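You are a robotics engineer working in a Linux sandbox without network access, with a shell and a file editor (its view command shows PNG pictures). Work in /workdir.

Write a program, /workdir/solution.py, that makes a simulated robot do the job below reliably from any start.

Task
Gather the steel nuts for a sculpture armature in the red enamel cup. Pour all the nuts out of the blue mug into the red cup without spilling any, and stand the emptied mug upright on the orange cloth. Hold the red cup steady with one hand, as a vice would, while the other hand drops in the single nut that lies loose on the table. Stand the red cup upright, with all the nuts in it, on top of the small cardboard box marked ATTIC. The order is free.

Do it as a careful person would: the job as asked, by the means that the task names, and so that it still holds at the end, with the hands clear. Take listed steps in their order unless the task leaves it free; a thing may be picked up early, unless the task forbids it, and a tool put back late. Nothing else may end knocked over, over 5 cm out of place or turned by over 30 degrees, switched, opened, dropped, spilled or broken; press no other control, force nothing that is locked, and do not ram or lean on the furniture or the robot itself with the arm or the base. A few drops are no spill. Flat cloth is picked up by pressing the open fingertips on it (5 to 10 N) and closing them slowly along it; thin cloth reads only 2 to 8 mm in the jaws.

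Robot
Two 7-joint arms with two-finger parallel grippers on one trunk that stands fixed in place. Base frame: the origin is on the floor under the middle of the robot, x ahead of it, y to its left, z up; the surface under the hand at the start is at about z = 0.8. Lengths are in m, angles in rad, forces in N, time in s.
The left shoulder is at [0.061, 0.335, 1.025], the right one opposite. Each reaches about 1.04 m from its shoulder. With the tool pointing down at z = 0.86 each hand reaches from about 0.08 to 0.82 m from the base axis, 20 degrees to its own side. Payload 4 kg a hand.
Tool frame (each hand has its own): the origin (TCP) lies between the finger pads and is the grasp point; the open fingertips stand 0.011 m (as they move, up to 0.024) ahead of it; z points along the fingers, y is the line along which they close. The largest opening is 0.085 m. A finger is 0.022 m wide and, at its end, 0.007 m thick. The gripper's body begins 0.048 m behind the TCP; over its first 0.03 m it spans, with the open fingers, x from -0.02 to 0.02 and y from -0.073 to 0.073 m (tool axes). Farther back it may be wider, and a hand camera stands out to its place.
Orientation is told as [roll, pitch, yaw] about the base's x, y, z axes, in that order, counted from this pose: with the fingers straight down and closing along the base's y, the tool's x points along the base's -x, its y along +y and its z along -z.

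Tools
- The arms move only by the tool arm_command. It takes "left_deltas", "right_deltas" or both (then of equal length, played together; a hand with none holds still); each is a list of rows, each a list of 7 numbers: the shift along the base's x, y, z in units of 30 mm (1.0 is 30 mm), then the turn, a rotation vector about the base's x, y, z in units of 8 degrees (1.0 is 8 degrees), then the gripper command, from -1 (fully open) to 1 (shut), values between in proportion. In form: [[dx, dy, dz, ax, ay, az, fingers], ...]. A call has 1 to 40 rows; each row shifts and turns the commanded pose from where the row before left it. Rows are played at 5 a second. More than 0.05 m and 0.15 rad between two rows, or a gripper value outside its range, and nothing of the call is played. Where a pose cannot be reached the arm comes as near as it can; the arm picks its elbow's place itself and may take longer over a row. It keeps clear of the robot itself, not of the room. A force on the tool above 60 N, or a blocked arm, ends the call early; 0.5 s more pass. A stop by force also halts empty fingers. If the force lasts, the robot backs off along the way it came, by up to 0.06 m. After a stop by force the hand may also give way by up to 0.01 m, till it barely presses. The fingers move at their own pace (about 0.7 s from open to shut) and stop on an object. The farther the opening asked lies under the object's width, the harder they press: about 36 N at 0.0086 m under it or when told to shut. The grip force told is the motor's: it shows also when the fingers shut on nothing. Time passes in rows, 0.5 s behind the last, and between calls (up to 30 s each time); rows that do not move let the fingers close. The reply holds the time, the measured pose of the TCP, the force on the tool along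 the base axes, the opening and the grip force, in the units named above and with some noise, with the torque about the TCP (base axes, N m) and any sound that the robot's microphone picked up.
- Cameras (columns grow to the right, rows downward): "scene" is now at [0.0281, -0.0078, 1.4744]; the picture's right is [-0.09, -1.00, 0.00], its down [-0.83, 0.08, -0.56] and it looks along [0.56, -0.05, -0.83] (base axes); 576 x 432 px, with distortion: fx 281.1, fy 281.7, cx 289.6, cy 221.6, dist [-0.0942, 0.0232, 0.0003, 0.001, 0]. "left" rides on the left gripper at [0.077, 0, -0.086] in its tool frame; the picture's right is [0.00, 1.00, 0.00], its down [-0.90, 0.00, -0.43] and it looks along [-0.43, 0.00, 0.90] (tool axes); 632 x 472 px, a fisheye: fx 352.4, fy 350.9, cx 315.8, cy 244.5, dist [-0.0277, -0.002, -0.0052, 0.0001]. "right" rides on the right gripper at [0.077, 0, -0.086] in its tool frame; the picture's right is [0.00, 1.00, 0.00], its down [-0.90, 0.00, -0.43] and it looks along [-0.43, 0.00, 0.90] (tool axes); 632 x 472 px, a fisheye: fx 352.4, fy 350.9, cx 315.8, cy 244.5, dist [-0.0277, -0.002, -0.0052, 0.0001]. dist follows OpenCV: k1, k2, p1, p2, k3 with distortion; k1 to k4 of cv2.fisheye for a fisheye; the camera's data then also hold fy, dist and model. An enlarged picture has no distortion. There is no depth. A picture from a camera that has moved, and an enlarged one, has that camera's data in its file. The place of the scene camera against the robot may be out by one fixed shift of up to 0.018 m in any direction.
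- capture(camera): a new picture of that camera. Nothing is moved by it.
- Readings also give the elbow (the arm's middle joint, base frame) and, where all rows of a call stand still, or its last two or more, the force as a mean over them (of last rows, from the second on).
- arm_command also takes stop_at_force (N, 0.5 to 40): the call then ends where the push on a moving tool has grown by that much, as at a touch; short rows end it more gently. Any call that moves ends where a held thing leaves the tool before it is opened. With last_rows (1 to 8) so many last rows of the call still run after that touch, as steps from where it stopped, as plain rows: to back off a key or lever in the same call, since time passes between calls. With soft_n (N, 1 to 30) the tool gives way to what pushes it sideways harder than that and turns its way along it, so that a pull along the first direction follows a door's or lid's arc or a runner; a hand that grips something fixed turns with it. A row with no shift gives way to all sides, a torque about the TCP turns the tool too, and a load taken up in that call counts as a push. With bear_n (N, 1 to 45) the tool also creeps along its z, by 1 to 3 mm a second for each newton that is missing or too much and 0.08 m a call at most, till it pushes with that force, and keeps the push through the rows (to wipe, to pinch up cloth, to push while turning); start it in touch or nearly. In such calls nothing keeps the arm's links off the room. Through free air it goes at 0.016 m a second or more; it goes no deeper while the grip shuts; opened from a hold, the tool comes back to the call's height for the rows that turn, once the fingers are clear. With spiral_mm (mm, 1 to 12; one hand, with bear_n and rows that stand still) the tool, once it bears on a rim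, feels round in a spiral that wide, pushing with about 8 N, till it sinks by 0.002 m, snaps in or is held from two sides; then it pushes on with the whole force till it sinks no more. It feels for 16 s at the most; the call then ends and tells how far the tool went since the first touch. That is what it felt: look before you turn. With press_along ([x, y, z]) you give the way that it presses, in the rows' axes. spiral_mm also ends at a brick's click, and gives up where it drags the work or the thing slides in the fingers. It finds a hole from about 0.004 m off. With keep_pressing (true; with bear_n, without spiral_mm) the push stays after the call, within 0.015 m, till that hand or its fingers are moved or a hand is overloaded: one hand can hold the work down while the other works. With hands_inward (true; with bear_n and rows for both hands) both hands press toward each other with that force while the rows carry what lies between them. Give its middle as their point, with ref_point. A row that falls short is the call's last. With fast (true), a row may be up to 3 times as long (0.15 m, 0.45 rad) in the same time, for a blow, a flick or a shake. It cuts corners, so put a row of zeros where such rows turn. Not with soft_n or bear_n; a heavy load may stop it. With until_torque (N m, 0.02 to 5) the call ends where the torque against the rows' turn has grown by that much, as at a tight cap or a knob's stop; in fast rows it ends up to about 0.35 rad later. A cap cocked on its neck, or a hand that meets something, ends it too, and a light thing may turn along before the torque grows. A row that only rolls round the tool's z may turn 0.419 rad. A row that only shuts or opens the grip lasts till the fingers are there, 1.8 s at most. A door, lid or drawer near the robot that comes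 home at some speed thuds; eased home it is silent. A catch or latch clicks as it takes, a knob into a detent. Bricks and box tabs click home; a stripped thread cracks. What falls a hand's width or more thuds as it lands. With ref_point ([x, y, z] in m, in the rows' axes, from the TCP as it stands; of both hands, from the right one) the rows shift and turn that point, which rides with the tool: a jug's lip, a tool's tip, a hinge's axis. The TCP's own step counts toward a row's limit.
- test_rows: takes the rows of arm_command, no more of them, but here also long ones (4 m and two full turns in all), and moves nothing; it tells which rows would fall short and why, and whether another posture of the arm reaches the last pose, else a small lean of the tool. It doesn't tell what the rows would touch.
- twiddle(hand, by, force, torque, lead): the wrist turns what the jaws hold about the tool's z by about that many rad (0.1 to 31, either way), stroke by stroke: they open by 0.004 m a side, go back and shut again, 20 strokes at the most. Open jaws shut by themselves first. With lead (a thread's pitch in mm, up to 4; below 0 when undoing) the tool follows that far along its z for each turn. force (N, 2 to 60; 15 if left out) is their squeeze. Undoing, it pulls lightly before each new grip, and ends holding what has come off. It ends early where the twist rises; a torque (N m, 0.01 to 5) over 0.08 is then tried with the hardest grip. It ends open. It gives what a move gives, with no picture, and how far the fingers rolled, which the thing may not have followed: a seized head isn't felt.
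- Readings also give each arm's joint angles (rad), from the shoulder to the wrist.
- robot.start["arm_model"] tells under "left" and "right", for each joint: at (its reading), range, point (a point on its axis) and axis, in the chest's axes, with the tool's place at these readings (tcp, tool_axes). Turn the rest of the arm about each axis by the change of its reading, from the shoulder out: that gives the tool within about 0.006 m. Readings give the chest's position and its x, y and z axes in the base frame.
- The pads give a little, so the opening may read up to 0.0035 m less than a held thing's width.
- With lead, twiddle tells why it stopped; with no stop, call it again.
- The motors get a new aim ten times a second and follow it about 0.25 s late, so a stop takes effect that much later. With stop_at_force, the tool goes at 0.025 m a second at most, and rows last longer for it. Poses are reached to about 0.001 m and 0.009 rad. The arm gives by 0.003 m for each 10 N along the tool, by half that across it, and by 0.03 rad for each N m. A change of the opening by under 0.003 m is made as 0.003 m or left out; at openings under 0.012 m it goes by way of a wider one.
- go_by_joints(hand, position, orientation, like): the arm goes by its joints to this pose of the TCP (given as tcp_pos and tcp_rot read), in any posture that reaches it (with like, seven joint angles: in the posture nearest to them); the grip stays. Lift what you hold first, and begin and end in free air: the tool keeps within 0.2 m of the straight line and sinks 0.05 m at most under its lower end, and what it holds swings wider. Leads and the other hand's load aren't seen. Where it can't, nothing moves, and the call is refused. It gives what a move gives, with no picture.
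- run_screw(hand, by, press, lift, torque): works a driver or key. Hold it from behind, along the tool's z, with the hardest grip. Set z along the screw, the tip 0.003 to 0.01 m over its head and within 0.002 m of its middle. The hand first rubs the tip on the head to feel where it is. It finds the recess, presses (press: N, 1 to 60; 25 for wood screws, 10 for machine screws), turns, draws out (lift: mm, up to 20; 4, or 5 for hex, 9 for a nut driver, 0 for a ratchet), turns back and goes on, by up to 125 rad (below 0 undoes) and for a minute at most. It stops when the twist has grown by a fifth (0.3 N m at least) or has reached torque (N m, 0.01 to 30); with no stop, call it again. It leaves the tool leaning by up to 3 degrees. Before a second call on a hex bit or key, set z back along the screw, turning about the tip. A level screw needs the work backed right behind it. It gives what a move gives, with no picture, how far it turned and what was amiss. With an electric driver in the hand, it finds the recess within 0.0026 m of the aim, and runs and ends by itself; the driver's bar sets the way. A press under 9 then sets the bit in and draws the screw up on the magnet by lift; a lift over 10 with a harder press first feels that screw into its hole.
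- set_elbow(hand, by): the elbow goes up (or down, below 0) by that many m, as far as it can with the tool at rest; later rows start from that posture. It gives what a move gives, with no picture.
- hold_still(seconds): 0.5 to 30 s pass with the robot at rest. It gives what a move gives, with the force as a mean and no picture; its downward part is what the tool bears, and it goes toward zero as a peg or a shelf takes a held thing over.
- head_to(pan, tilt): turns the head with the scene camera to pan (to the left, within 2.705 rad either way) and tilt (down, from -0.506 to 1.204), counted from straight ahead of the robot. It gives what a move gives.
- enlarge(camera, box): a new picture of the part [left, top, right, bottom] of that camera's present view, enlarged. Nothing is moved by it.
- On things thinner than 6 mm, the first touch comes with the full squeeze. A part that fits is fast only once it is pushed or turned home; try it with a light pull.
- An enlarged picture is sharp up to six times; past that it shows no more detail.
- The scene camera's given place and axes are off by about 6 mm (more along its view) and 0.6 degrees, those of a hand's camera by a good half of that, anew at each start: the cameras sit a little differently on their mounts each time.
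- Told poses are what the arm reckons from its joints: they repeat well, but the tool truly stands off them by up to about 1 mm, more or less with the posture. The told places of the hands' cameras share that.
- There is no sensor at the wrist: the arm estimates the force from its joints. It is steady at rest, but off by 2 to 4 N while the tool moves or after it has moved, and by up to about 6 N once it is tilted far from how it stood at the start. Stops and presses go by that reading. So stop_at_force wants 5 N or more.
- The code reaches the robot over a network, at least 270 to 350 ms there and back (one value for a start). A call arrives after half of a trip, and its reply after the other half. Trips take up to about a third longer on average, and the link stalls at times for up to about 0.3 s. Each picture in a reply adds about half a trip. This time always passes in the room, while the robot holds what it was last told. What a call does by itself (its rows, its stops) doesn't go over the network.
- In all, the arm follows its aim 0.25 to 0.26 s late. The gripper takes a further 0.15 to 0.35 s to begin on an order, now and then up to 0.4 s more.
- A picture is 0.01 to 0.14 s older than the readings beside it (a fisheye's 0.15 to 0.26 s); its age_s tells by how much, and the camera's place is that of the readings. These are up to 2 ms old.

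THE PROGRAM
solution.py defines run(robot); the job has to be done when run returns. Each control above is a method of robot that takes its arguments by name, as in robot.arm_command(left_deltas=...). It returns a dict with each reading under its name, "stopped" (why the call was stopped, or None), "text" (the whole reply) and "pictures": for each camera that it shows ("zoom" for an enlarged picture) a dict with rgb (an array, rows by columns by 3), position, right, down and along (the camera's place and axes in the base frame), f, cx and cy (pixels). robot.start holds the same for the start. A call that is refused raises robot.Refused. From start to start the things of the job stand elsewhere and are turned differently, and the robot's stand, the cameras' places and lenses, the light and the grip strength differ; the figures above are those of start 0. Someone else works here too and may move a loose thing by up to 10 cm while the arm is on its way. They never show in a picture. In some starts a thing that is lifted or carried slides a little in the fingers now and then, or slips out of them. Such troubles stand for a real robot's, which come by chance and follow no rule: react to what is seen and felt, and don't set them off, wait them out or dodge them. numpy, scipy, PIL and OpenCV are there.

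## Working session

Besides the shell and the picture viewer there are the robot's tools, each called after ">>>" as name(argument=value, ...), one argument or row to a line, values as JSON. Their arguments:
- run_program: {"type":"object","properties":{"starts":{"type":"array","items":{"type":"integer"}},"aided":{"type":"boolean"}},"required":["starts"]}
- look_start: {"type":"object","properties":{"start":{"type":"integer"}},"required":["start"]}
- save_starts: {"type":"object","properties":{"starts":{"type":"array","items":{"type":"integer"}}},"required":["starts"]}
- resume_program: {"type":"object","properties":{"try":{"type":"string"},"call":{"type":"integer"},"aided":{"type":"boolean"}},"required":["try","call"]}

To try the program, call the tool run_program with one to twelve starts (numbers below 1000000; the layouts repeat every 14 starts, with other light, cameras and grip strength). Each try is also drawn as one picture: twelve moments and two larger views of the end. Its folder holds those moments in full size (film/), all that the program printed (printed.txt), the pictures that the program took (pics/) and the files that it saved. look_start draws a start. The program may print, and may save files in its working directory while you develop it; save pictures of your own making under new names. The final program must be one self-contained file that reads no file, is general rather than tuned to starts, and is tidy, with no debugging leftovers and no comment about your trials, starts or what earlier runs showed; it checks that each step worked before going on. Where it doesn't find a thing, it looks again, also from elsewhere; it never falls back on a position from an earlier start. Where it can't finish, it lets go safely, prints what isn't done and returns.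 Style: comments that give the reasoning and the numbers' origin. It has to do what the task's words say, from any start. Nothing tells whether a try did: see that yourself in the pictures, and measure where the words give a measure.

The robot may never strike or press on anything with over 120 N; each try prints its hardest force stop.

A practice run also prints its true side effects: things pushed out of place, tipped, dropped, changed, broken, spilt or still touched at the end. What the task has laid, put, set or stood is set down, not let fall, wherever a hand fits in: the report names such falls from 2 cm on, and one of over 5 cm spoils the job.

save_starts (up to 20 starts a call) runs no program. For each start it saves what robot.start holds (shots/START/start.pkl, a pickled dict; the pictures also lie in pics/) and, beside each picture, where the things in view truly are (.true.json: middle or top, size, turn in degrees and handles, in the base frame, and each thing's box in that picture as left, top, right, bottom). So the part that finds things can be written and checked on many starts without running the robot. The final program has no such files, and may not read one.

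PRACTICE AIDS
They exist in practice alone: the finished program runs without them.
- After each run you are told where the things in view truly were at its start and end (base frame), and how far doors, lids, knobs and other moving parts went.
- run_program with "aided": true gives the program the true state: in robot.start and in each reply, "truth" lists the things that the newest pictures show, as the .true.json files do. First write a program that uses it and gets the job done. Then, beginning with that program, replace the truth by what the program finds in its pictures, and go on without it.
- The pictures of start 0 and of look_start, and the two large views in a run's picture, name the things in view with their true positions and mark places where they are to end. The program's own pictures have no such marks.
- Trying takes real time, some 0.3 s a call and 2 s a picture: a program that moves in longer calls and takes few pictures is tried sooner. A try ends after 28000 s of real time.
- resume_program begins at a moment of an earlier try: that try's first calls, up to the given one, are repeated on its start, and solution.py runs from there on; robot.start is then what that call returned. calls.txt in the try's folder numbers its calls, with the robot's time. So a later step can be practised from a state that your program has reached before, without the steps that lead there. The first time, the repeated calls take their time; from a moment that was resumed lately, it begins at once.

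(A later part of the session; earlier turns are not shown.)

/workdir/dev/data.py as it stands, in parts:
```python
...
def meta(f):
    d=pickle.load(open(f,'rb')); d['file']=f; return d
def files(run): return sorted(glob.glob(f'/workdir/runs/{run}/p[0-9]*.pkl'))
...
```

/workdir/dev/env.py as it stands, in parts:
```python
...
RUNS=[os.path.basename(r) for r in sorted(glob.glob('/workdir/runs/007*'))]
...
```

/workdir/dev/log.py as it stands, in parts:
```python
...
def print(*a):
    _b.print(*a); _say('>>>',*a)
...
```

```bash
cd /workdir; cat src/b_see.py; cat src/c_plan.py
```

```text
# ---------------------------------------------------------------- seeing

# A colour is (redness, yellowness, light) = (log R/G, log G/B, log G), with each
# camera's cast taken out so that the table's wood reads WOOD and grey reads about 0.
WOOD = np.array([0.24, 0.36])


class View:
    """A picture, looked up by points in the base frame."""

    def __init__(self, picture, cast=(0, 0), offset=0.0):
        self.lens = picture
        self.axes = np.array([picture["right"], picture["down"], picture["along"]], float)
        self.origin = np.array(picture["position"]) + offset * self.axes[0]
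        self.on_hand = picture.get("model") == "fisheye"
        # The 6 keeps the grain of dark pixels from reading as colour.
        red, green, blue = np.moveaxis(np.log(picture["rgb"].astype(np.float32) + 6), -1, 0)
        self.image = np.dstack([red - green - cast[0], green - blue - cast[1], green]).astype(np.float32)

    def pixels(self, points):
        x, y, z = np.moveaxis((points - self.origin) @ self.axes.T, -1, 0)
        lens, k = self.lens, self.lens["dist"]
        if self.on_hand:
            aside = np.maximum(np.hypot(x, y), 1e-9)
            angle = np.minimum(np.arctan2(aside, z), 1.4)
            scale = angle * np.polyval([k[3], k[2], k[1], k[0], 1], angle ** 2) / aside
            u, v = x * scale, y * scale
        else:
            x, y = x / np.maximum(z, 1e-3), y / np.maximum(z, 1e-3)
            square = np.minimum(x * x + y * y, 3)
            scale = np.polyval([k[4], k[1], k[0], 1], square)
            u = x * scale + 2 * k[2] * x * y + k[3] * (square + 2 * x * x)
            v = y * scale + 2 * k[3] * x * y + k[2] * (square + 2 * y * y)
        return np.stack([lens["cx"] + lens["f"] * u, lens["cy"] + lens["fy"] * v], axis=-1)

    def colours(self, points):
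        """The three parts of the colour seen toward each of a raster of points; NaN if unseen."""
        found = cv2.remap(self.image, self.pixels(points).astype(np.float32), None, cv2.INTER_LINEAR,
                          borderValue=(np.nan,) * 3)
        return np.moveaxis(found, -1, 0)

    def without(self, solids):
        """The view with some solids, each given as a set of points, blanked out."""
        view = copy(self)
        view.image = self.image.copy()
        for points in solids:
            hull = cv2.convexHull(np.clip(self.pixels(points), -5000, 5000).astype(np.int32))
            cv2.fillConvexPoly(view.image, hull, (np.nan,) * 3)
        return view

    def wood(self):
        """The colour of the table: that of most of what is warm on the worktop."""
        colours = self.colours(WORKTOP.points(TABLE)[::3, ::3]).reshape(3, -1)
        warm = colours[:, colours[0] + colours[1] > 0.3]
        return np.median(warm, axis=1) if warm.size else np.r_[WOOD, np.nan]
# ---------------------------------------------------------------- choosing grips and paths

AZIMUTHS = np.arange(0, 360, 15)
HOVER = 1.06            # go_by_joints may sink 5 cm; from here that still clears everything
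STANDOFF = 0.09         # a grip is approached along the fingers from this far
LOW, HIGH = 0.845, 0.935    # a carried vessel's base: over flat things, over the boxes
RIM_OPENING = 0.04      # jaws round the cup's 6 mm rim: 17 mm to spare on either side
RIM_GRIP = 0.011        # shut on it: the flat inner pad spans 5 mm of the wall's curve
NUT_OPENING = 0.04

# The pour: (tilt, the lip's distance short of the cup's axis, its height over the rim).
# Steel on glaze slides from about 20 degrees, so 130 leaves nothing behind. The nuts
# leave at about 0.4 m/s and fly 25 mm before they are under the rim; a lip 15 mm short
# of the axis leaves 2 cm to the cup's wall on both sides of their flight.
POUR = [(20, 0.060, 0.070), (40, 0.040, 0.058), (60, 0.026, 0.044), (80, 0.018, 0.027),
        (95, 0.016, 0.018), (112, 0.015, 0.017), (130, 0.013, 0.017)]


@dataclass
class Plan:
    score: float
    path: np.ndarray    # tool poses
    start: np.ndarray   # joint angles at the first pose
    end: np.ndarray     # and at the last


def raised(pose, height):
    return shift(z=height) @ pose


def at_height(pose, z):
    return raised(pose, z - pose[2, 3])


def backed(pose, distance):
    return pose @ shift(z=-distance)


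def rank(room, arm, paths, opening, joints=None, load=None, bonus=0.0, **ignored):
    """The workable ones of the paths as plans, best first.

    Without joints the arm may take up any posture at the first pose. load is the
    balls of what is carried; they are judged between lift-off and setting down.
    Clearance counts up to 3 cm and ease up to 0.5 rad; more of either is no better.
    """
    paths = np.array(paths)
    bonus = np.broadcast_to(bonus, len(paths))
    fine, balls = subdivided(paths), hand_balls(opening)
    gaps = room.clearance(apply(fine, balls[:, :3]), balls[:, 3], **ignored)
    kept = np.flatnonzero(gaps > 0.006)
    if load is not None and len(kept):
        aloft = apply(subdivided(paths[kept, 1:-1]), load[:, :3])
        gaps[kept] = np.minimum(gaps[kept], room.clearance(aloft, load[:, 3], **ignored))
        kept = np.flatnonzero(gaps > 0.006)
    if not len(kept):
        return []
    if joints is None:
        starts, kept = arm.postures(paths[kept, 0]).reshape(-1, 7), np.tile(kept, 2)
    else:
        starts = np.tile(joints, (len(kept), 1))
    ends, ease, links = arm.follow(starts, fine[kept])
    gaps = np.minimum(gaps[kept], room.clearance(*forearm_balls(links)))
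    scores = (np.minimum(gaps / 0.03, 1) + np.minimum(ease / 0.5, 1) + bonus[kept]
              - 0.04 * np.abs(ends - starts).sum(axis=1))
    return [Plan(scores[n], paths[kept[n]], starts[n], ends[n])
            for n in np.argsort(-scores) if gaps[n] > 0.006 and ease[n] > 0.05]


def with_sequel(plans, sequel, compared=4):
    """The plan that is best together with the best of what sequel(plan) offers after it."""
    pairs = []
    for plan in plans[:40]:
        pairs += [(plan.score + after.score, plan) for after in sequel(plan)[:1]]
        if len(pairs) == compared:
            break
    return max(pairs, key=lambda pair: pair[0])[1] if pairs else None


def approach(grip):
    near = backed(grip, STANDOFF)
    return [at_height(near, max(HOVER, near[2, 3] + 0.02)), near, grip]


def load_of(vessel, tool):
    """The vessel's balls in the tool frame; its base may sag or slide down by 1 cm."""
    balls = vessel.balls()
    balls[balls[:, 2] < 0.01, 2] -= 0.01
    return carried(balls, np.linalg.inv(tool) @ vessel.pose)


def mug_grips(room, arm):
    """Jaws across the mug's body, from the side, the camera above so that it sees inside.

    The palm is 48 mm behind the TCP. Gripping 24 mm under the rim, with the TCP
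    3 mm short of the axis, keeps it 5 mm off the rim at these dips.
    """
    axis = shift(*room.vessels[MUG].foot) @ shift(z=MUG.height - 0.024)
    paths = [approach(backed(axis @ pointing(azimuth, dip), 0.003))
             for azimuth, dip in product(AZIMUTHS, (25, 35))]
    return rank(room, arm, paths, FULL_OPENING, gripped=MUG)


def pours(room, arm, joints, tool, mug):
    """Paths from the mug, upright in the hand at tool, to the end of the pour.

    The nuts go over the rim at a lip some way aside of where the hand points. As
    the mug tips, it is also swung round the cup's axis, so that the wrist can
    stay on its own side.
    """
    cup_rim = shift(*room.vessels[CUP].foot) @ shift(z=CUP.height)
    azimuth = heading(tool[:3, 2])
    paths, bonus = [], []
    for aside, base in product((-60, -45, -30, 30, 45, 60), (LOW, HIGH)):
        if abs(wrapped(azimuth + aside - mug.handle)) < 40:
            continue
        lip = shift(*mug.foot) @ yaw(azimuth + aside) @ shift(x=MUG.radius, z=MUG.height)
        beside = (0, 0.08, base + MUG.height - cup_rim[2, 3])
        tilting = [shift(x=-short, z=over) @ pitch(tilt) @ np.linalg.inv(lip) @ tool
                   for tilt, short, over in [beside] + POUR]
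        tilting = [yaw(azimuth - heading(pose[:3, 2])) @ pose for pose in tilting]
        for first, swing in product(range(-60, 61, 15), (-30, 0, 30)):
            turns = np.linspace(first, first + swing, len(tilting))
            poses = [cup_rim @ yaw(turn) @ pose for turn, pose in zip(turns, tilting)]
            paths.append([tool, raised(tool, base - mug.foot[2])] + poses + poses[-1:])
            # What slips out of the fingers just above the table stays upright.
            bonus.append(0.4 * (base == LOW))
    return rank(room, arm, paths, 2 * MUG.radius, joints, load_of(mug, tool), bonus, carrying=MUG)


def carries(room, arm, joints, tool, vessel, goal, opening):
    """Paths that stand the vessel, upright in the hand at tool, on the point goal.

    It stays low for as much of the way as is free, and may turn as it goes.
    """
    foot = shift(*vessel.foot)
    grip = np.linalg.inv(foot) @ tool
    start, goal = vessel.foot[:2], np.asarray(goal)
    paths, bonus = [], []
    for turn, low_share, bow in product(np.arange(-135, 136, 15), (0, 0.3, 0.6, 1), (0, -0.08, 0.08)):
        if low_share == 1 and goal[2] > LOW:
            continue
        across = np.array([start[1] - goal[1], goal[0] - start[0]])
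        across *= bow / max(np.linalg.norm(across), 0.05)

        def passing(share, z):
            place = start + share * (goal[:2] - start) + across * np.sin(np.pi * share)
            return shift(*place, z) @ yaw(share * turn) @ grip

        first = max(LOW, vessel.foot[2]) if low_share else HIGH
        last = LOW if low_share == 1 else HIGH
        paths.append([tool, passing(0, first), passing(low_share / 2, first), passing(low_share, first),
                      passing(low_share, last), passing((1 + low_share) / 2, last), passing(1, last),
                      passing(1, goal[2])])
        bonus.append(0.4 * low_share - abs(bow))
    return rank(room, arm, paths, opening, joints, load_of(vessel, tool), bonus, carrying=vessel.kind)


def rim_grips(room, arm, dips):
    """One finger inside the cup and one outside, the camera below and out of the way.

    The hand leans along the rim, so the pads lie flat on the wall. The TCP is
    4 mm under the rim: the tips reach 2 cm down and the knuckles stay above it.
    """
    cup = room.vessels[CUP]
    paths = [approach(shift(*cup.foot) @ yaw(azimuth) @ shift(-0.003, side * (CUP.radius - RIM_GRIP / 2), CUP.height - 0.004)
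                      @ pointing(0, dip, camera_above=False))
             for azimuth, side, dip in product(AZIMUTHS, (1, -1), dips)]
    return rank(room, arm, paths, RIM_OPENING, gripped=CUP)


def nut_grips(room, arm, nut):
    """Jaws round the nut, the tips 2 mm over the table; it turns its flats to them by itself.

    A hand that leans reaches farther, but holds the nut with a corner of its pads.
    """
    paths, bonus = [], []
    for azimuth, lean in product(AZIMUTHS[::2], (0, 15, -15, 28, -28)):
        corner = 0.011 * abs(np.sin(np.radians(lean)))
        tips = shift(*nut) @ shift(z=0.002 + corner) @ pointing(azimuth, 90 - lean)
        paths.append(approach(backed(tips, fingertip(NUT_FLATS) - corner / 2)))
        bonus.append(-abs(lean) / 50)
    return rank(room, arm, paths, NUT_OPENING, bonus=bonus, table=False)


def drops(room, arm, joints, tool, hold):
    """Paths from the lifted nut into the cup that the other hand holds at the pose hold.

    The hands lean apart like a V, and the nut goes into the half of the mouth that
    the holding hand leaves free, up to 25 mm deep: there the knuckles are about to
    meet the rim. The fourth pose is where to wait until the cup is held. Up to there
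    the nut stays low if the way is free, so that it would not bounce far if it fell.
    """
    free_side = shift(*room.vessels[CUP].foot) @ yaw(heading(hold[:3, 2]))
    holder, balls = carried(hand_balls(RIM_GRIP), hold), hand_balls(NUT_FLATS + 0.012)
    paths, bonus = [], []
    for swing, (lean, depth), spin in product((-50, -25, 0, 25, 50), ((22, 0.025), (30, 0.020), (38, 0.015)),
                                              range(0, 360, 30)):
        tips = free_side @ shift(x=0.004, z=CUP.height - depth) @ pointing(180 + swing, 90 - lean) @ yaw(spin)
        inside = backed(tips, fingertip(NUT_FLATS))
        over = backed(inside, 0.07)
        beside = shift(*(free_side @ yaw(swing))[:3, 0] * 0.10) @ over
        gap = (ball_distance(holder, apply(np.array([beside, over, inside]), balls[:, :3])) - balls[:, 3]).min()
        if gap < 0.008:
            continue
        for low_share in (0, 0.5, 1):
            rising = blend(tool, at_height(beside, tool[2, 3]), low_share)
            waiting = rising if low_share == 1 else beside
            paths.append([tool, rising, at_height(rising, waiting[2, 3]), waiting, beside, over, inside])
            bonus.append(min(gap / 0.025, 1) + 0.4 * low_share)
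    return rank(room, arm, paths, NUT_FLATS, joints, bonus=bonus, gripped=CUP) if paths else []
```

```bash
cd /workdir; cat src/d_job.py
```

```text
# ---------------------------------------------------------------- driving the robot

FAST = (0.045, 0.14)      # shift (m) and turn (rad) per row: just under the limits of a row
STEADY = (0.020, 0.10)    # with a load
SLOW = (0.008, 0.06)      # next to things, and while the nuts slide
DOWNWARD = np.diag([-1.0, 1.0, -1.0])    # the tool's axes when roll, pitch and yaw are 0
# Where an idle hand waits: out of the other's way, its camera facing the table's middle.
PARKED = {"left": shift(0.45, 0.42, 1.12) @ pointing(-75, 32),
          "right": shift(0.45, -0.42, 1.12) @ pointing(75, 32)}
# Where a hand goes to look straight down on what is hidden from there.
LOOKOUTS = [("right", shift(0.38, -0.08, 1.12) @ pointing(20, 65)),
            ("left", shift(0.62, 0.10, 1.12) @ pointing(-30, 65))]


def other(hand):
    return HANDS[1 - HANDS.index(hand)]


class Body:
    """The robot's hands and cameras, in terms of poses and openings."""

    def __init__(self, robot):
        self.robot, self.readings = robot, robot.start
        chest = np.array(robot.start["chest position"])
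        self.arms = {hand: Arm(robot.start["arm_model"][hand], chest) for hand in HANDS}
        self.asked = dict.fromkeys(HANDS, FULL_OPENING)

    def tool(self, hand):
        pose = shift(*self.readings[hand + "_tcp_pos"])
        pose[:3, :3] = Rotation.from_euler("xyz", self.readings[hand + "_tcp_rot"]).as_matrix() @ DOWNWARD
        return pose

    def joints(self, hand):
        return np.array(self.readings[hand + "_joint angles"])

    def opening(self, hand):
        return self.readings[hand + "_finger_gap"]

    def rows(self, hand, poses, pace):
        rows, last = [], self.tool(hand)
        fingers = 1 - 2 * self.asked[hand] / FULL_OPENING
        for pose in poses:
            step, turn = pose[:3, 3] - last[:3, 3], turn_between(last, pose)
            count = int(1 + max(np.linalg.norm(step) / pace[0], np.linalg.norm(turn) / pace[1]))
            rows += [np.r_[step / 0.03 / count, np.degrees(turn) / 8 / count, fingers].tolist()] * count
            last = pose
        return rows

    def can_follow(self, hand, poses):
        """Ask the robot itself; a test takes long rows, so a whole path fits in one."""
        rows = self.rows(hand, poses, (0.3, 1.0))
        return "every row is in reach" in self.robot.test_rows(**{hand + "_deltas": rows})["text"]

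    def try_move(self, hand, poses, pace, **options):
        """Go through the poses; gives why the robot stopped early, or None."""
        rows = self.rows(hand, poses, pace)
        for first in range(0, len(rows), 40):
            self.readings = self.robot.arm_command(**{hand + "_deltas": rows[first:first + 40]}, **options)
            if self.readings["stopped"]:
                return self.readings["stopped"]
        if np.linalg.norm(self.tool(hand)[:3, 3] - poses[-1][:3, 3]) > 0.008:
            return "it fell short"
        return None

    def move(self, hand, poses, pace, **options):
        why = self.try_move(hand, poses, pace, **options)
        if why:
            raise Setback(f"the {hand} hand did not get there: {why}")

    def set_jaws(self, hand, opening):
        if opening != self.asked[hand]:
            self.asked[hand] = opening
            row = [0.0] * 6 + [1 - 2 * opening / FULL_OPENING]
            self.readings = self.robot.arm_command(**{hand + "_deltas": [row]})

    def wait(self, seconds):
        self.readings = self.robot.hold_still(seconds=seconds)

    def travel(self, hand, pose, like):
        """A long way through free air, into the posture like."""
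        angles = Rotation.from_matrix(pose[:3, :3] @ DOWNWARD).as_euler("xyz")
        try:
            self.readings = self.robot.go_by_joints(hand=hand, position=pose[:3, 3].tolist(),
                                                    orientation=angles.tolist(), like=like.tolist())
        except self.robot.Refused as why:
            raise Setback(f"the {hand} arm found no way: {why}")
        if self.readings["stopped"]:
            raise Setback(f"the {hand} arm was stopped: {self.readings['stopped']}")

    def withdraw(self, hand):
        """Draw the fingers back along themselves, then rise into free air."""
        if self.tool(hand)[2, 3] < HOVER - 0.02:
            self.try_move(hand, [backed(self.tool(hand), 0.05)], STEADY)
            self.try_move(hand, [at_height(self.tool(hand), max(HOVER, self.tool(hand)[2, 3] + 0.08))], FAST)

    def go_to(self, hand, pose):
        """To a pose in free air, with the wrist flipped whichever way is nearer."""
        if np.abs(self.tool(hand) - pose).max() > 0.03:
            self.withdraw(hand)
            postures = self.arms[hand].postures(pose[None])[:, 0]
            self.travel(hand, pose, min(postures, key=lambda q: np.abs(q - self.joints(hand)).max()))

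    def park(self, hand):
        self.go_to(hand, PARKED[hand])

    def look(self, *cameras):
        return [self.robot.capture(camera=camera)["pictures"][camera] for camera in cameras]


# ---------------------------------------------------------------- the job

MOVED = 0.02    # a thing this far from where it was planned for needs a new plan
EMPTY = 0.003   # jaws that read less than this hold nothing


@dataclass
class Load:
    """What a hand carries."""
    hand: str
    kind: Kind          # None for a nut
    home: np.ndarray    # the tool's pose where it was taken
    grip: np.ndarray    # its own pose in the tool frame


class Job:
    def __init__(self, robot):
        self.body, self.room = Body(robot), Room()
        self.load = None
        self.poured = False
        self.nuts_added = 0

    def survey(self):
        for hand in HANDS:
            self.body.park(hand)
        pictures = self.body.look("scene", *HANDS)
        room = self.room
        room.vessels = {kind: find_vessel(pictures, kind) for kind in (MUG, CUP)}
        room.boxes = find_boxes(pictures)
        room.cloth = find_cloth(pictures)
        room.nuts = find_nuts(pictures)
        room.clutter = find_clutter(pictures)

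    def choose(self, hands, planner, what):
        """The first of the hands for which planner(arm) has a plan, and that plan."""
        for hand in hands:
            plan = planner(self.body.arms[hand])
            if plan:
                return hand, plan
        raise Setback(f"no way to {what}")

    def confirmed(self, hand, plans, what):
        """The best of the plans that the robot says it can follow."""
        for plan in plans[:6]:
            if self.body.can_follow(hand, plan.path[1:]):
                return plan
        raise Setback(f"no way to {what}")

    def reach(self, hand, plan, opening, place, locate, name):
        """Bring the open jaws round the thing at place, looking again at each stage."""
        body, planned = self.body, plan.path[-1]
        body.set_jaws(hand, opening)
        body.travel(hand, plan.path[0], plan.start)

        def corrected():
            seen = locate(body.look(hand))
            if seen is None or np.linalg.norm(seen - place) > MOVED:
                raise Setback(f"the {name} is not where it was")
            return shift(*(seen - place)) @ planned

        body.move(hand, [backed(corrected(), STANDOFF)], FAST)
        body.move(hand, [backed(corrected(), 0.045)], STEADY)
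        grip = corrected()
        body.move(hand, [backed(grip, 0.04), grip], SLOW, stop_at_force=12)
        corrected()

    def clamp(self, hand, plan, kind):
        opening, least, most = (FULL_OPENING, 0.073, 0.082) if kind is MUG else (RIM_OPENING, EMPTY, 0.016)

        def locate(pictures):
            seen = find_vessel(pictures, kind)
            if seen:
                self.room.vessels[kind] = seen
                return seen.foot

        self.reach(hand, plan, opening, self.room.vessels[kind].foot, locate, kind.name)
        self.body.set_jaws(hand, 0)
        if not least < self.body.opening(hand) < most:
            raise Setback(f"the jaws missed the {kind.name}")
        locate(self.body.look(hand))

    def take(self, hand, plan, kind):
        self.clamp(hand, plan, kind)
        tool = self.body.tool(hand)
        self.load = Load(hand, kind, tool, np.linalg.inv(tool) @ self.room.vessels[kind].pose)

    def in_hand(self):
        pose = self.body.tool(self.load.hand) @ self.load.grip
        return Vessel(self.load.kind, pose[:3, 3], heading(pose[:3, 0]))

    def let_go(self, hand):
        """Open by 15 mm a side, which is free of anything, and leave."""
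        body = self.body
        if body.asked[hand] == 0:
            body.set_jaws(hand, min(body.opening(hand) + 0.03, FULL_OPENING))
        body.withdraw(hand)

    def stand(self, locate, name):
        """Carry the held vessel to the point that locate finds, set it down and let go."""
        body, hand, kind = self.body, self.load.hand, self.load.kind
        goal = locate()
        plan = self.confirmed(hand, carries(self.room, body.arms[hand], body.joints(hand), body.tool(hand),
                                            self.in_hand(), goal, body.opening(hand)),
                              f"carry the {kind.name} to the {name}")
        body.move(hand, plan.path[1:4], STEADY)
        locate()
        body.move(hand, plan.path[4:-1], STEADY)
        if np.linalg.norm(locate() - goal) > MOVED:
            raise Setback(f"the {name} is not where it was")
        self.set_down(goal[2])

    def set_down(self, level):
        body, hand = self.body, self.load.hand
        for _ in range(3):
            before = body.tool(hand)
            body.try_move(hand, [raised(before, level - self.in_hand().foot[2] - 0.012)], SLOW, stop_at_force=7)
            if self.in_hand().foot[2] < level + 0.005 or before[2, 3] - body.tool(hand)[2, 3] < 0.003:
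                break
        body.look(hand)
        self.load = None
        self.let_go(hand)

    def take_mug(self):
        room = self.room

        def planner(arm):
            mug = room.vessels[MUG]
            if self.poured:
                return with_sequel(mug_grips(room, arm), lambda grip: carries(
                    room, arm, grip.end, grip.path[-1], mug, room.cloth, 2 * MUG.radius))
            return with_sequel(mug_grips(room, arm), lambda grip: pours(room, arm, grip.end, grip.path[-1], mug))

        self.take(*self.choose(("right", "left"), planner, "take the mug"), MUG)

    def pour(self):
        body, room, hand = self.body, self.room, self.load.hand
        room.vessels[CUP] = find_vessel(body.look("scene", other(hand)), CUP)
        plan = self.confirmed(hand, pours(room, body.arms[hand], body.joints(hand), body.tool(hand),
                                          self.in_hand()), "pour the mug")
        place, path = room.vessels[CUP].foot, plan.path[2:-1]
        body.move(hand, plan.path[1:3], STEADY)
        for first, last, pace in ((1, 4, STEADY), (4, len(path), SLOW)):
            cup = room.vessels[CUP] = find_vessel(body.look(hand, other(hand)), CUP)
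            if np.linalg.norm(cup.foot - place) > MOVED:
                body.move(hand, path[first - 1::-1], STEADY)
                raise Setback("the cup is not where it was")
            body.move(hand, shift(*(cup.foot - place)) @ path[first:last], pace)
        body.wait(0.8)
        body.look(hand)
        self.poured = True
        body.move(hand, shift(*(cup.foot - place)) @ path[-2::-1], STEADY)

    def take_nut(self):
        body, room = self.body, self.room
        nut = room.nuts[0]
        hand, plan = self.choose(("right", "left"), lambda arm: next(iter(nut_grips(room, arm, nut)), None),
                                 "pick up the nut")

        def locate(pictures):
            return min(find_nuts(pictures), default=None, key=lambda place: np.linalg.norm(place - nut))

        self.reach(hand, plan, NUT_OPENING, nut, locate, "nut")
        body.set_jaws(hand, 0)
        if not 0.005 < body.opening(hand) < 0.025:
            raise Setback("the jaws missed the nut")
        tool = body.tool(hand)
        self.load = Load(hand, None, tool, np.linalg.inv(tool) @ shift(*nut))
        body.move(hand, [backed(tool, 0.04)], STEADY)

    def drop_in(self):
        body, room, hand = self.body, self.room, self.load.hand
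        holder = other(hand)
        body.park(holder)
        room.vessels[CUP] = find_vessel(body.look("scene", *HANDS), CUP)

        def ways_in(hold):
            return drops(room, body.arms[hand], body.joints(hand), body.tool(hand), hold.path[-1])

        hold = with_sequel(rim_grips(room, body.arms[holder], (45,)), ways_in, 8)
        if hold is None:
            raise Setback("no way to hold the cup")
        plan, place = self.confirmed(hand, ways_in(hold), "bring the nut to the cup"), room.vessels[CUP].foot
        body.move(hand, plan.path[1:4], STEADY)
        self.clamp(holder, hold, CUP)
        beside, over, inside = shift(*(room.vessels[CUP].foot - place)) @ plan.path[4:]
        body.move(hand, [beside, over], STEADY)
        body.look(hand)
        body.move(hand, [inside], SLOW, stop_at_force=12)
        body.look(hand, holder, "scene")
        body.set_jaws(hand, body.opening(hand) + 0.012)
        self.load = None
        self.nuts_added += 1
        body.wait(0.8)
        body.move(hand, [over], STEADY)
        body.look(hand)
        body.move(hand, [beside], STEADY)
        self.let_go(holder)

    def take_cup(self):
        room = self.room
        lid = room.boxes["ATTIC"][:3, 3]

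        def planner(arm):
            return with_sequel(rim_grips(room, arm, (60, 50)), lambda grip: carries(
                room, arm, grip.end, grip.path[-1], room.vessels[CUP], lid, RIM_GRIP))

        self.take(*self.choose(("left", "right"), planner, "take the cup"), CUP)

    def locate_lid(self):
        self.room.boxes = find_boxes(self.body.look("scene", *HANDS))
        return self.room.boxes["ATTIC"][:3, 3]

    def advance(self):
        """Do the next thing that is missing; False when nothing is."""
        room, load = self.room, self.load
        if load and load.kind is MUG and not self.poured:
            self.pour()
        elif load and load.kind is MUG:
            self.stand(lambda: find_cloth(self.body.look("scene", *HANDS)), "cloth")
        elif load and load.kind is CUP:
            self.stand(self.locate_lid, "box")
        elif load:
            self.drop_in()
        else:
            self.survey()
            if not self.poured or np.linalg.norm(room.vessels[MUG].foot - room.cloth) > 0.045:
                self.take_mug()
            elif room.nuts:
                self.take_nut()
            elif np.linalg.norm(room.vessels[CUP].foot - room.boxes["ATTIC"][:3, 3]) > 0.04:
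                self.take_cup()
            else:
                return False
        return True

    def recover(self):
        self.body.wait(1)
        self.body.look("scene", *HANDS)
        if self.load and self.body.opening(self.load.hand) < EMPTY:
            self.load = None
        for hand in HANDS:
            if not (self.load and self.load.hand == hand):
                self.let_go(hand)


def run(robot):
    job, setbacks = Job(robot), 0
    for hand in HANDS: job.body.park(hand)
    for hand, pose in LOOKOUTS:
        job.body.go_to(hand, pose); job.body.look(hand); job.body.park(hand)
    for _ in range(16):
        try:
            if not job.advance():
                print("DONE")
                return
        except Setback as why:
            print("Setback:", why)
            setbacks += 1
            if setbacks > 4:
                return
            job.recover()
```

```bash
cd /workdir; for f in dev/build.sh dev/log.py dev/aid.py dev/data.py dev/env.py dev/pm.py dev/t11.py dev/show.sh; do echo "#### $f"; cat $f; done
```

```text
#### dev/build.sh
#!/bin/bash
# usage: build.sh truth|log|final
cd /workdir
case $1 in
 truth) parts="src/a_head.py src/c_plan.py src/d_job.py dev/log.py dev/aid.py";;
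 log) parts="src/a_head.py src/b_see.py src/c_plan.py src/d_job.py dev/log.py";;
 final) parts="src/a_head.py src/b_see.py src/c_plan.py src/d_job.py";;
esac
python3 - $parts <<'PY'
import sys
open('solution.py','w').write('\n\n\n'.join(open(f).read().strip('\n') for f in sys.argv[1:])+'\n')
PY
python3 -c "import ast;ast.parse(open('solution.py').read())" && wc -l solution.py
#### dev/log.py

# ======== development only: logging wrapper
import pickle, time as _time, sys as _sys
_LOGF=[None]
def _say(*a):
    if _LOGF[0] is None: _LOGF[0]=open('log.txt','w')
    _LOGF[0].write(' '.join(map(str,a))+'\n'); _LOGF[0].flush()
_TRUTH={}; _N=[0]; _NUTS=[]
class _Log:
    def __init__(s,robot):
        s.r=robot; s.start=robot.start; s.Refused=robot.Refused; s.last=robot.start; s.note(robot.start); s.dump(robot.start,'start')
    def note(s,rep):
        T=rep.get('truth') or []
        for t in T:
            n=t['name']
            if n=='stored box': n='CELLAR' if t['centre'][1]>.33 and abs(t['yaw']+90)<1 else 'ATTIC'
            if n=='steel nut': continue
            if n in _TRUTH and n not in('mug','enamel mug','stuffed envelope') and np.linalg.norm(np.subtract(t['centre'],_TRUTH[n]['centre']))>.004: _say('   SHIFTED',n,_TRUTH[n]['centre'],t['centre'])
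            _TRUTH[n]=t
        if rep.get('pictures'): _NUTS.append([t for t in T if t['name']=='steel nut'])
    def dump(s,rep,tag):
        for c,p in rep['pictures'].items():
            p=dict(p); p['rgb']=cv2.imencode('.png',p['rgb'])[1]; _N[0]+=1
            st={k:v for k,v in s.last.items() if k not in('pictures','truth','text')}
            pickle.dump(dict(camera=c,picture=p,truth=rep.get('truth'),known=dict(_TRUTH),readings=st,tag=tag),open(f'p{_N[0]:03d}_{c}.pkl','wb'))
    def __getattr__(s,name):
        f=getattr(s.r,name)
        def g(**kw):
            f0=_sys._getframe(1); tag=[]
            while f0 and f0.f_code.co_name!='run': tag.append(f0.f_code.co_name); f0=f0.f_back
            tag='<'.join(t for t in tag if t[0]!='<' and t not in('try_move','look'))
            try: rep=f(**kw)
            except s.Refused as e: _say('   REFUSED',name,tag,e); raise
            s.note(rep)
            if 'time' in rep:
                s.last=rep; h=kw.get('hand') or ('left' if 'left_deltas' in kw else 'right')
                extra=[l for l in rep['text'].split('\n') if not l.startswith(('left_','right_','time','chest','head','left joints','right joints'))]
                _say(f"  {rep['time']:6.1f} {h[0]} {tag[:44]:44s}",rep[h+'_tcp_pos'],'F',rep[h+'_wrist_force'],'gap',rep[h+'_finger_gap'],'q',np.round(rep[h+'_joint angles'],2).tolist(),*[e[:150] for e in extra])
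            elif name=='test_rows':
                if 'every row is in reach' not in rep['text']: _say('   TEST',rep['text'][:300])
            if rep.get('pictures'):
                s.dump(rep,tag)
                if rep.get('truth') and VERBOSE: _say(f'     p{_N[0]}',list(rep['pictures'])[0],' '.join(f"{t['name'][:6]}{t['centre']}{'t%d'%t['tilt'] if t.get('tilt') else ''}" for t in rep['truth'] if t['name'] in('mug','enamel mug','steel nut')))
            return rep
        return g
VERBOSE=True
import builtins as _b
def print(*a):
    _b.print(*a); _say('>>>',*a)
_run=run
def run(robot):
    _run(_Log(robot))
#### dev/aid.py

# ======== development only: truth in place of perception
def find_vessel(pictures,kind):
    t=_TRUTH['mug' if kind is MUG else 'enamel mug']; y=np.radians(t['yaw']); o=.019 if kind is MUG else .016
    return Vessel(kind,np.r_[np.array(t['centre'][:2])-o*np.array([np.cos(y),np.sin(y)]),t['foot_top_z'][0]],t['yaw'])
def find_boxes(pictures):
    return {k:shift(*_TRUTH[k]['centre'][:2],.9)@yaw(_TRUTH[k]['yaw']) for k in('ATTIC','CELLAR') if k in _TRUTH}
def find_cloth(pictures): return np.array(_TRUTH['duster']['centre'])
def find_nuts(pictures):
    out=[]
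    for T in _NUTS[-len(pictures):]:
        for t in T:
            c=np.array(t['centre'])
            if c[2]<.82 and all(np.linalg.norm(c[:2]-find_vessel(0,k).foot[:2])>.04 for k in(MUG,CUP)): out.append(np.r_[c[:2],t['foot_top_z'][0]])
    return out
def find_clutter(pictures):
    P=WORKTOP.points(0)
    def rect(n):
        t=_TRUTH[n]; l=np.abs((P-[*t['centre'][:2],0])@yaw(t['yaw'])[:3,:2])-np.array(t['size'][:2])/2; return np.linalg.norm(np.maximum(l,0),axis=-1)
    return [(.838,np.minimum(rect('moisture meter'),rect('stuffed envelope'))),(.92,rect('cash box'))]
#### dev/data.py
import pickle,glob,cv2,numpy as np,os
from scipy.spatial.transform import Rotation
def load(f):
    d=pickle.load(open(f,'rb')); d['picture']['rgb']=cv2.imdecode(d['picture']['rgb'],cv2.IMREAD_UNCHANGED); d['file']=f; return d
def meta(f):
    d=pickle.load(open(f,'rb')); d['file']=f; return d
def files(run): return sorted(glob.glob(f'/workdir/runs/{run}/p[0-9]*.pkl'))
def tool(d,h):
    T=np.eye(4); r=d['readings']; T[:3,3]=r[h+'_tcp_pos']; T[:3,:3]=Rotation.from_euler('xyz',r[h+'_tcp_rot']).as_matrix()@np.diag([-1.,1,-1]); return T
def vessel_truth(d,name):
    t=d['known'][name]; y=np.radians(t['yaw']); o=.019 if name=='mug' else .016
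    return np.r_[np.array(t['centre'][:2])-o*np.array([np.cos(y),np.sin(y)]),t['foot_top_z'][0]],t['yaw'],t.get('tilt',0)
#### dev/env.py
import sys,time; sys.path.insert(0,'/workdir/dev')
from data import *; from pm import montage,label
exec(open('/workdir/src/a_head.py').read()); exec(open('/workdir/src/b_see.py').read())
RUNS=[os.path.basename(r) for r in sorted(glob.glob('/workdir/runs/007*'))]
OLD=[os.path.basename(r) for r in sorted(glob.glob('/workdir/runs/00[56]*'))]
_C={}
def casts(run):
    if run not in _C:
        c={}
        for f in files(run):
            d=meta(f)
            if d['tag'].startswith('survey') and d['camera'] not in c: c[d['camera']]=View(load(f)['picture']).wood()[:2]-WOOD
            if len(c)==3: break
        _C[run]=c
    return _C[run]
def view(run,f):
    d=load(f); return View(d['picture'],casts(run)[d['camera']]),d
def tagged(run,start): return [f for f in files(run) if meta(f)['tag'].startswith(start)]
def surveys(run):
    F=tagged(run,'survey'); return [F[i:i+3] for i in range(0,len(F),3)]
def pose_of(t,z): return shift(*t['centre'][:2],z)@yaw(t['yaw'])
#### dev/pm.py
import sys; sys.path.insert(0,'/workdir/dev')
from data import *
def montage(ims,cols,out,scale=1):
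    ims=[cv2.resize(i,None,fx=scale,fy=scale,interpolation=cv2.INTER_AREA) if scale!=1 else i for i in ims]
    ims=[np.dstack([i]*3) if i.ndim==2 else i for i in ims]
    H=max(i.shape[0] for i in ims); W=max(i.shape[1] for i in ims); rows=-(-len(ims)//cols)
    M=np.zeros((rows*H,cols*W,3),np.uint8)
    for n,i in enumerate(ims): M[n//cols*H:n//cols*H+i.shape[0],n%cols*W:n%cols*W+i.shape[1]]=i
    cv2.imwrite(out,M[...,::-1])
def label(im,t):
    im=np.ascontiguousarray(im).copy(); cv2.putText(im,t,(3,14),cv2.FONT_HERSHEY_SIMPLEX,.5,(0,0,0),3); cv2.putText(im,t,(3,14),cv2.FONT_HERSHEY_SIMPLEX,.5,(255,255,0),1); return im
if __name__=='__main__':
    cols,scale=int(sys.argv[1]),float(sys.argv[2]); ims=[]
    for a in sys.argv[3:]:
        run,ns=a.split(':'); F=files(run)
        for n in ns.split(','):
            d=load(F[int(n)-1]); ims.append(label(d['picture']['rgb'],f"{run} p{n} {d['tag'][:20]}"))
    montage(ims,cols,'/workdir/dev/m.png',scale)
#### dev/t11.py
exec(open('/workdir/dev/env.py').read())
from collections import defaultdict
S=defaultdict(list)
def sq(a,b): return np.stack(np.meshgrid(np.linspace(-a,a,12),np.linspace(-b,b,12),[0]),-1)[:,:,0]
for run in RUNS:
    print(run,{k:np.round(v,2).tolist() for k,v in casts(run).items()})
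    for f in surveys(run)[0]:
        v,d=view(run,f); K=meta(surveys(run)[0][2])['known']; w=v.wood()
        def add(n,P):
            c=v.colours(P).reshape(3,-1); c=c[:,~np.isnan(c[0])]
            if c.size: S[n,d['camera']].append(np.median(c,axis=1)-[0,0,w[2]])
        add('cloth',apply(pose_of(K['duster'],.801),sq(.04,.04)))
        add('cash',apply(pose_of(K['cash box'],.885),sq(.09,.06)))
        add('env',apply(pose_of(K['stuffed envelope'],.816),sq(.08,.04)))
        add('card',apply(pose_of(K['ATTIC'],.9),sq(.09,.06)))
        add('meter',apply(pose_of(K['moisture meter'],.824)@shift(x=.02),sq(.03,.018)))
        for n in('mug','enamel mug'):
            foot=vessel_truth({'known':K},n)[0]; h=.095 if n=='mug' else .08
            add(n+' mouth',foot+[0,0,h]+sq(.02,.02)); add(n+' wall',foot+[0,0,.0]+sq(.015,.015))
for k in sorted(S):
    A=np.array(S[k]); print(k,len(A),'min',np.round(A.min(0),2),'med',np.round(np.median(A,0),2),'max',np.round(A.max(0),2))
#### dev/show.sh
#!/bin/bash
sed -e 's/<advance//' -e 's/  */ /g' -e 's/ q \[[^]]*\]//' -e 's/the commanded pose.*//' $1/log.txt | cut -c1-${2:-210}
```

```bash
cd /workdir; sed -i "s/yaw(t\['yaw'\])$/yaw(t.get('yaw',0))/" dev/env.py; tail -1 dev/env.py; python3 dev/t11.py; ls runs
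```

```text
def pose_of(t,z): return shift(*t['centre'][:2],z)@yaw(t.get('yaw',0))
007_start14 {'scene': [0.0, -0.03], 'left': [0.02, -0.02], 'right': [0.02, -0.0]}
007_start15 {'scene': [0.0, -0.03], 'left': [0.03, -0.02], 'right': [0.05, 0.01]}
007_start16 {'scene': [0.05, 0.02], 'left': [-0.01, -0.03], 'right': [0.02, 0.04]}
007_start17 {'scene': [0.06, 0.02], 'left': [0.02, 0.0], 'right': [0.03, 0.02]}
007_start18 {'scene': [0.02, 0.01], 'left': [0.05, 0.02], 'right': [0.01, -0.01]}
007_start19 {'scene': [0.02, -0.06], 'left': [-0.0, -0.09], 'right': [-0.01, -0.07]}
007_start21 {'scene': [0.02, -0.01], 'left': [-0.05, -0.08], 'right': [-0.02, -0.05]}
007_start22 {'scene': [0.03, -0.01], 'left': [-0.07, -0.08], 'right': [0.01, -0.02]}
007_start24 {'scene': [0.03, -0.03], 'left': [-0.04, -0.09], 'right': [0.01, -0.02]}
007_start25 {'scene': [0.04, 0.03], 'left': [0.02, 0.01], 'right': [0.06, 0.03]}
007_start26 {'scene': [0.06, 0.03], 'left': [-0.03, -0.03], 'right': [0.04, 0.03]}
007_start27 {'scene': [0.07, 0.06], 'left': [0.01, -0.02], 'right': [0.02, 0.01]}
('card', 'left') 12 min [0.17 0.31 0.23] med [0.17 0.32 0.26] max [0.18 0.33 0.31]
('card', 'right') 12 min [0.15 0.26 0.26] med [0.16 0.28 0.31] max [0.17 0.3  0.32]
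('card', 'scene') 12 min [0.15 0.28 0.29] med [0.16 0.29 0.3 ] max [0.17 0.31 0.34]
('cash', 'left') 12 min [-0.04  0.   -0.01] med [-0.03  0.01  0.04] max [-0.01  0.02  0.08]
('cash', 'right') 12 min [-0.04 -0.01 -0.02] med [-0.04 -0.    0.03] max [-0.02  0.01  0.07]
('cash', 'scene') 12 min [-0.05 -0.02 -0.01] med [-0.05 -0.01  0.04] max [-0.04 -0.01  0.07]
('cloth', 'left') 12 min [0.38 0.52 0.01] med [0.51 0.69 0.03] max [0.51 0.7  0.11]
('cloth', 'right') 12 min [0.49 0.67 0.04] med [0.49 0.68 0.05] max [0.5  0.7  0.07]
('cloth', 'scene') 12 min [0.49 0.67 0.04] med [0.5  0.67 0.07] max [0.51 0.69 0.08]
('enamel mug mouth', 'left') 12 min [ 0.08  0.07 -0.4 ] med [ 0.1   0.08 -0.34] max [ 0.13  0.08 -0.18]
('enamel mug mouth', 'right') 12 min [ 0.04  0.04 -0.14] med [ 0.06  0.05 -0.02] max [0.08 0.06 0.15]
('enamel mug mouth', 'scene') 12 min [-0.01  0.03  0.21] med [-0.    0.03  0.25] max [0.02 0.05 0.28]
('enamel mug wall', 'left') 12 min [ 0.8   0.2  -1.53] med [ 1.    0.5  -1.32] max [ 1.08  0.54 -1.19]
('enamel mug wall', 'right') 12 min [ 0.02  0.04 -1.34] med [ 1.    0.31 -1.2 ] max [1.11 0.44 0.09]
('enamel mug wall', 'scene') 12 min [-0.02  0.03 -1.03] med [ 0.55  0.2  -0.8 ] max [1.06 0.42 0.33]
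('env', 'left') 12 min [-0.    0.04  0.54] med [0.   0.08 0.67] max [0.03 0.09 0.73]
('env', 'right') 12 min [-0.05 -0.01  0.64] med [-0.01  0.05  0.7 ] max [0.   0.06 0.74]
('env', 'scene') 12 min [-0.02  0.05  0.69] med [-0.01  0.06  0.75] max [-0.    0.07  0.78]
('meter', 'left') 12 min [0.12 0.32 0.32] med [0.14 0.42 0.35] max [0.16 0.52 0.5 ]
('meter', 'right') 12 min [0.03 0.05 0.23] med [0.13 0.61 0.34] max [0.15 0.66 0.39]
('meter', 'scene') 12 min [0.12 0.35 0.01] med [0.13 0.46 0.36] max [0.22 0.72 0.46]
('mug mouth', 'left') 12 min [ 0.01  0.06 -0.38] med [ 0.03  0.08 -0.3 ] max [ 0.04  0.09 -0.23]
('mug mouth', 'right') 12 min [ 0.01  0.06 -0.21] med [ 0.02  0.07 -0.15] max [ 0.03  0.08 -0.05]
('mug mouth', 'scene') 12 min [0.   0.06 0.11] med [0.01 0.07 0.14] max [0.01 0.07 0.27]
('mug wall', 'left') 12 min [-0.33 -0.47 -1.4 ] med [-0.16 -0.35 -1.06] max [-0.07 -0.25 -0.95]
('mug wall', 'right') 12 min [-0.41 -0.49 -1.04] med [-0.37 -0.48 -0.95] max [-0.31 -0.45 -0.88]
('mug wall', 'scene') 12 min [-0.41 -0.5  -0.79] med [-0.31 -0.48 -0.61] max [-0.04 -0.04  0.24]
002_start0
003_start0
004_start0
005_start1
005_start2
005_start3
006_start10
006_start11
006_start12
006_start13
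006_start4
006_start5
006_start6
006_start7
006_start8
006_start9
007_start14
007_start15
007_start16
007_start17
007_start18
007_start19
007_start21
007_start22
007_start24
007_start25
007_start26
007_start27
```

```bash
cd /workdir; python3 - <<'E'
exec(open('/workdir/dev/env.py').read())
for f in files(RUNS[0]):
    d=meta(f); print(os.path.basename(f),d['tag'])
print(meta(files(RUNS[0])[7])['known'])
E
python3 dev/pm.py 3 0.8 007_start14:6,7,8 007_start17:6,7,8 007_start22:6,7,8
```

```text
p001_scene.pkl start
p002_right.pkl start
p003_left.pkl start
p004_right.pkl 
p005_left.pkl 
p006_scene.pkl survey<advance
p007_left.pkl survey<advance
p008_right.pkl survey<advance
p009_right.pkl corrected<reach<clamp<take<take_mug<advance
p010_right.pkl corrected<reach<clamp<take<take_mug<advance
p011_right.pkl corrected<reach<clamp<take<take_mug<advance
p012_right.pkl corrected<reach<clamp<take<take_mug<advance
p013_right.pkl clamp<take<take_mug<advance
p014_scene.pkl pour<advance
p015_left.pkl pour<advance
p016_right.pkl pour<advance
p017_left.pkl pour<advance
p018_right.pkl pour<advance
p019_left.pkl pour<advance
p020_right.pkl pour<advance
p021_scene.pkl stand<advance
p022_left.pkl stand<advance
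p023_right.pkl stand<advance
p024_scene.pkl stand<advance
p025_left.pkl stand<advance
p026_right.pkl stand<advance
p027_scene.pkl stand<advance
p028_left.pkl stand<advance
p029_right.pkl stand<advance
p030_right.pkl set_down<stand<advance
p031_scene.pkl survey<advance
p032_left.pkl survey<advance
p033_right.pkl survey<advance
p034_right.pkl corrected<reach<take_nut<advance
p035_right.pkl corrected<reach<take_nut<advance
p036_right.pkl corrected<reach<take_nut<advance
p037_right.pkl corrected<reach<take_nut<advance
p038_scene.pkl drop_in<advance
p039_left.pkl drop_in<advance
p040_right.pkl drop_in<advance
p041_left.pkl corrected<reach<clamp<drop_in<advance
p042_left.pkl corrected<reach<clamp<drop_in<advance
p043_left.pkl corrected<reach<clamp<drop_in<advance
p044_left.pkl corrected<reach<clamp<drop_in<advance
p045_left.pkl clamp<drop_in<advance
p046_right.pkl drop_in<advance
p047_right.pkl drop_in<advance
p048_left.pkl drop_in<advance
p049_scene.pkl drop_in<advance
p050_right.pkl drop_in<advance
p051_scene.pkl survey<advance
p052_left.pkl survey<advance
p053_right.pkl survey<advance
p054_left.pkl corrected<reach<clamp<take<take_cup<advance
p055_left.pkl corrected<reach<clamp<take<take_cup<advance
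p056_left.pkl corrected<reach<clamp<take<take_cup<advance
p057_left.pkl corrected<reach<clamp<take<take_cup<advance
p058_left.pkl clamp<take<take_cup<advance
p059_scene.pkl locate_lid<stand<advance
p060_left.pkl locate_lid<stand<advance
p061_right.pkl locate_lid<stand<advance
p062_scene.pkl locate_lid<stand<advance
p063_left.pkl locate_lid<stand<advance
p064_right.pkl locate_lid<stand<advance
p065_scene.pkl locate_lid<stand<advance
p066_left.pkl locate_lid<stand<advance
p067_right.pkl locate_lid<stand<advance
p068_left.pkl set_down<stand<advance
p069_scene.pkl survey<advance
p070_left.pkl survey<advance
p071_right.pkl survey<advance
{'mug': {'name': 'mug', 'centre': [0.385, -0.032, 0.847], 'size': [0.116, 0.078, 0.095], 'yaw': 90.0, 'tilt': 0, 'foot_top_z': [0.8, 0.895], 'handles': [[0.385, 0.022, 0.855]]}, 'enamel mug': {'name': 'enamel mug', 'centre': [0.352, 0.095, 0.84], 'size': [0.118, 0.086, 0.08], 'yaw': -1.0, 'tilt': 0, 'foot_top_z': [0.8, 0.88], 'handles': [[0.409, 0.094, 0.851]]}, 'duster': {'name': 'duster', 'centre': [0.627, -0.098, 0.801], 'corners': [[0.538, -0.013, 0.801], [0.544, -0.19, 0.801], [0.722, -0.185, 0.801], [0.715, -0.008, 0.801]], 'top_z': 0.802, 'own_corners': [[0.722, -0.185, 0.801], [0.715, -0.008, 0.801], [0.538, -0.013, 0.801], [0.544, -0.19, 0.801]], 'lies_open': 1.0}, 'ATTIC': {'name': 'stored box', 'centre': [0.733, 0.099, 0.85], 'size': [0.22, 0.16, 0.1], 'yaw': 179.0, 'tilt': 0, 'foot_top_z': [0.8, 0.9]}, 'moisture meter switch': {'name': 'moisture meter switch', 'centre': [0.405, 0.293, 0.833], 'handles': [[0.405, 0.293, 0.836]], 'moves': 'slides', 'axis': [0.34, -0.94, 0.0], 'now': 0.0, 'shut_open': [0.0, 0.022]}, 'cash box key': {'name': 'cash box key', 'centre': [0.535, -0.35, 0.901], 'size': [0.024, 0.004, 0.032], 'yaw': 90.0, 'tilt':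 0, 'foot_top_z': [0.885, 0.917]}, 'moisture meter': {'name': 'moisture meter', 'centre': [0.424, 0.252, 0.812], 'size': [0.136, 0.04, 0.024], 'yaw': -70.0, 'tilt': 0, 'foot_top_z': [0.8, 0.824]}, 'cash box lock': {'name': 'cash box lock', 'centre': [0.535, -0.35, 0.877], 'handles': [[0.535, -0.35, 0.904]], 'moves': 'turns', 'axis': [0.0, 0.0, -1.0], 'pivot': [0.535, -0.35, 0.885], 'now': -0.0, 'shut_open': [0.0, 90.0]}, 'stuffed envelope': {'name': 'stuffed envelope', 'centre': [0.405, -0.25, 0.804], 'size': [0.22, 0.11, 0.008], 'yaw': -90.0, 'tilt': 0, 'foot_top_z': [0.8, 0.808]}, 'cash box lid': {'name': 'cash box lid', 'centre': [0.588, -0.35, 0.878], 'handles': [[0.498, -0.35, 0.865]], 'moves': 'turns', 'axis': [0.0, 1.0, 0.0], 'pivot': [0.677, -0.35, 0.861], 'now': -0.0, 'shut_open': [0.0, 100.0]}, 'cash box': {'name': 'cash box', 'centre': [0.59, -0.35, 0.83], 'size': [0.25, 0.17, 0.06], 'yaw': -90.0, 'tilt': 0, 'foot_top_z': [0.8, 0.86]}, 'CELLAR': {'name': 'stored box', 'centre': [0.685, 0.4, 0.85], 'size': [0.22, 0.16, 0.1], 'yaw': -90.0, 'tilt': 0, 'foot_top_z': [0.8, 0.9]}}
```

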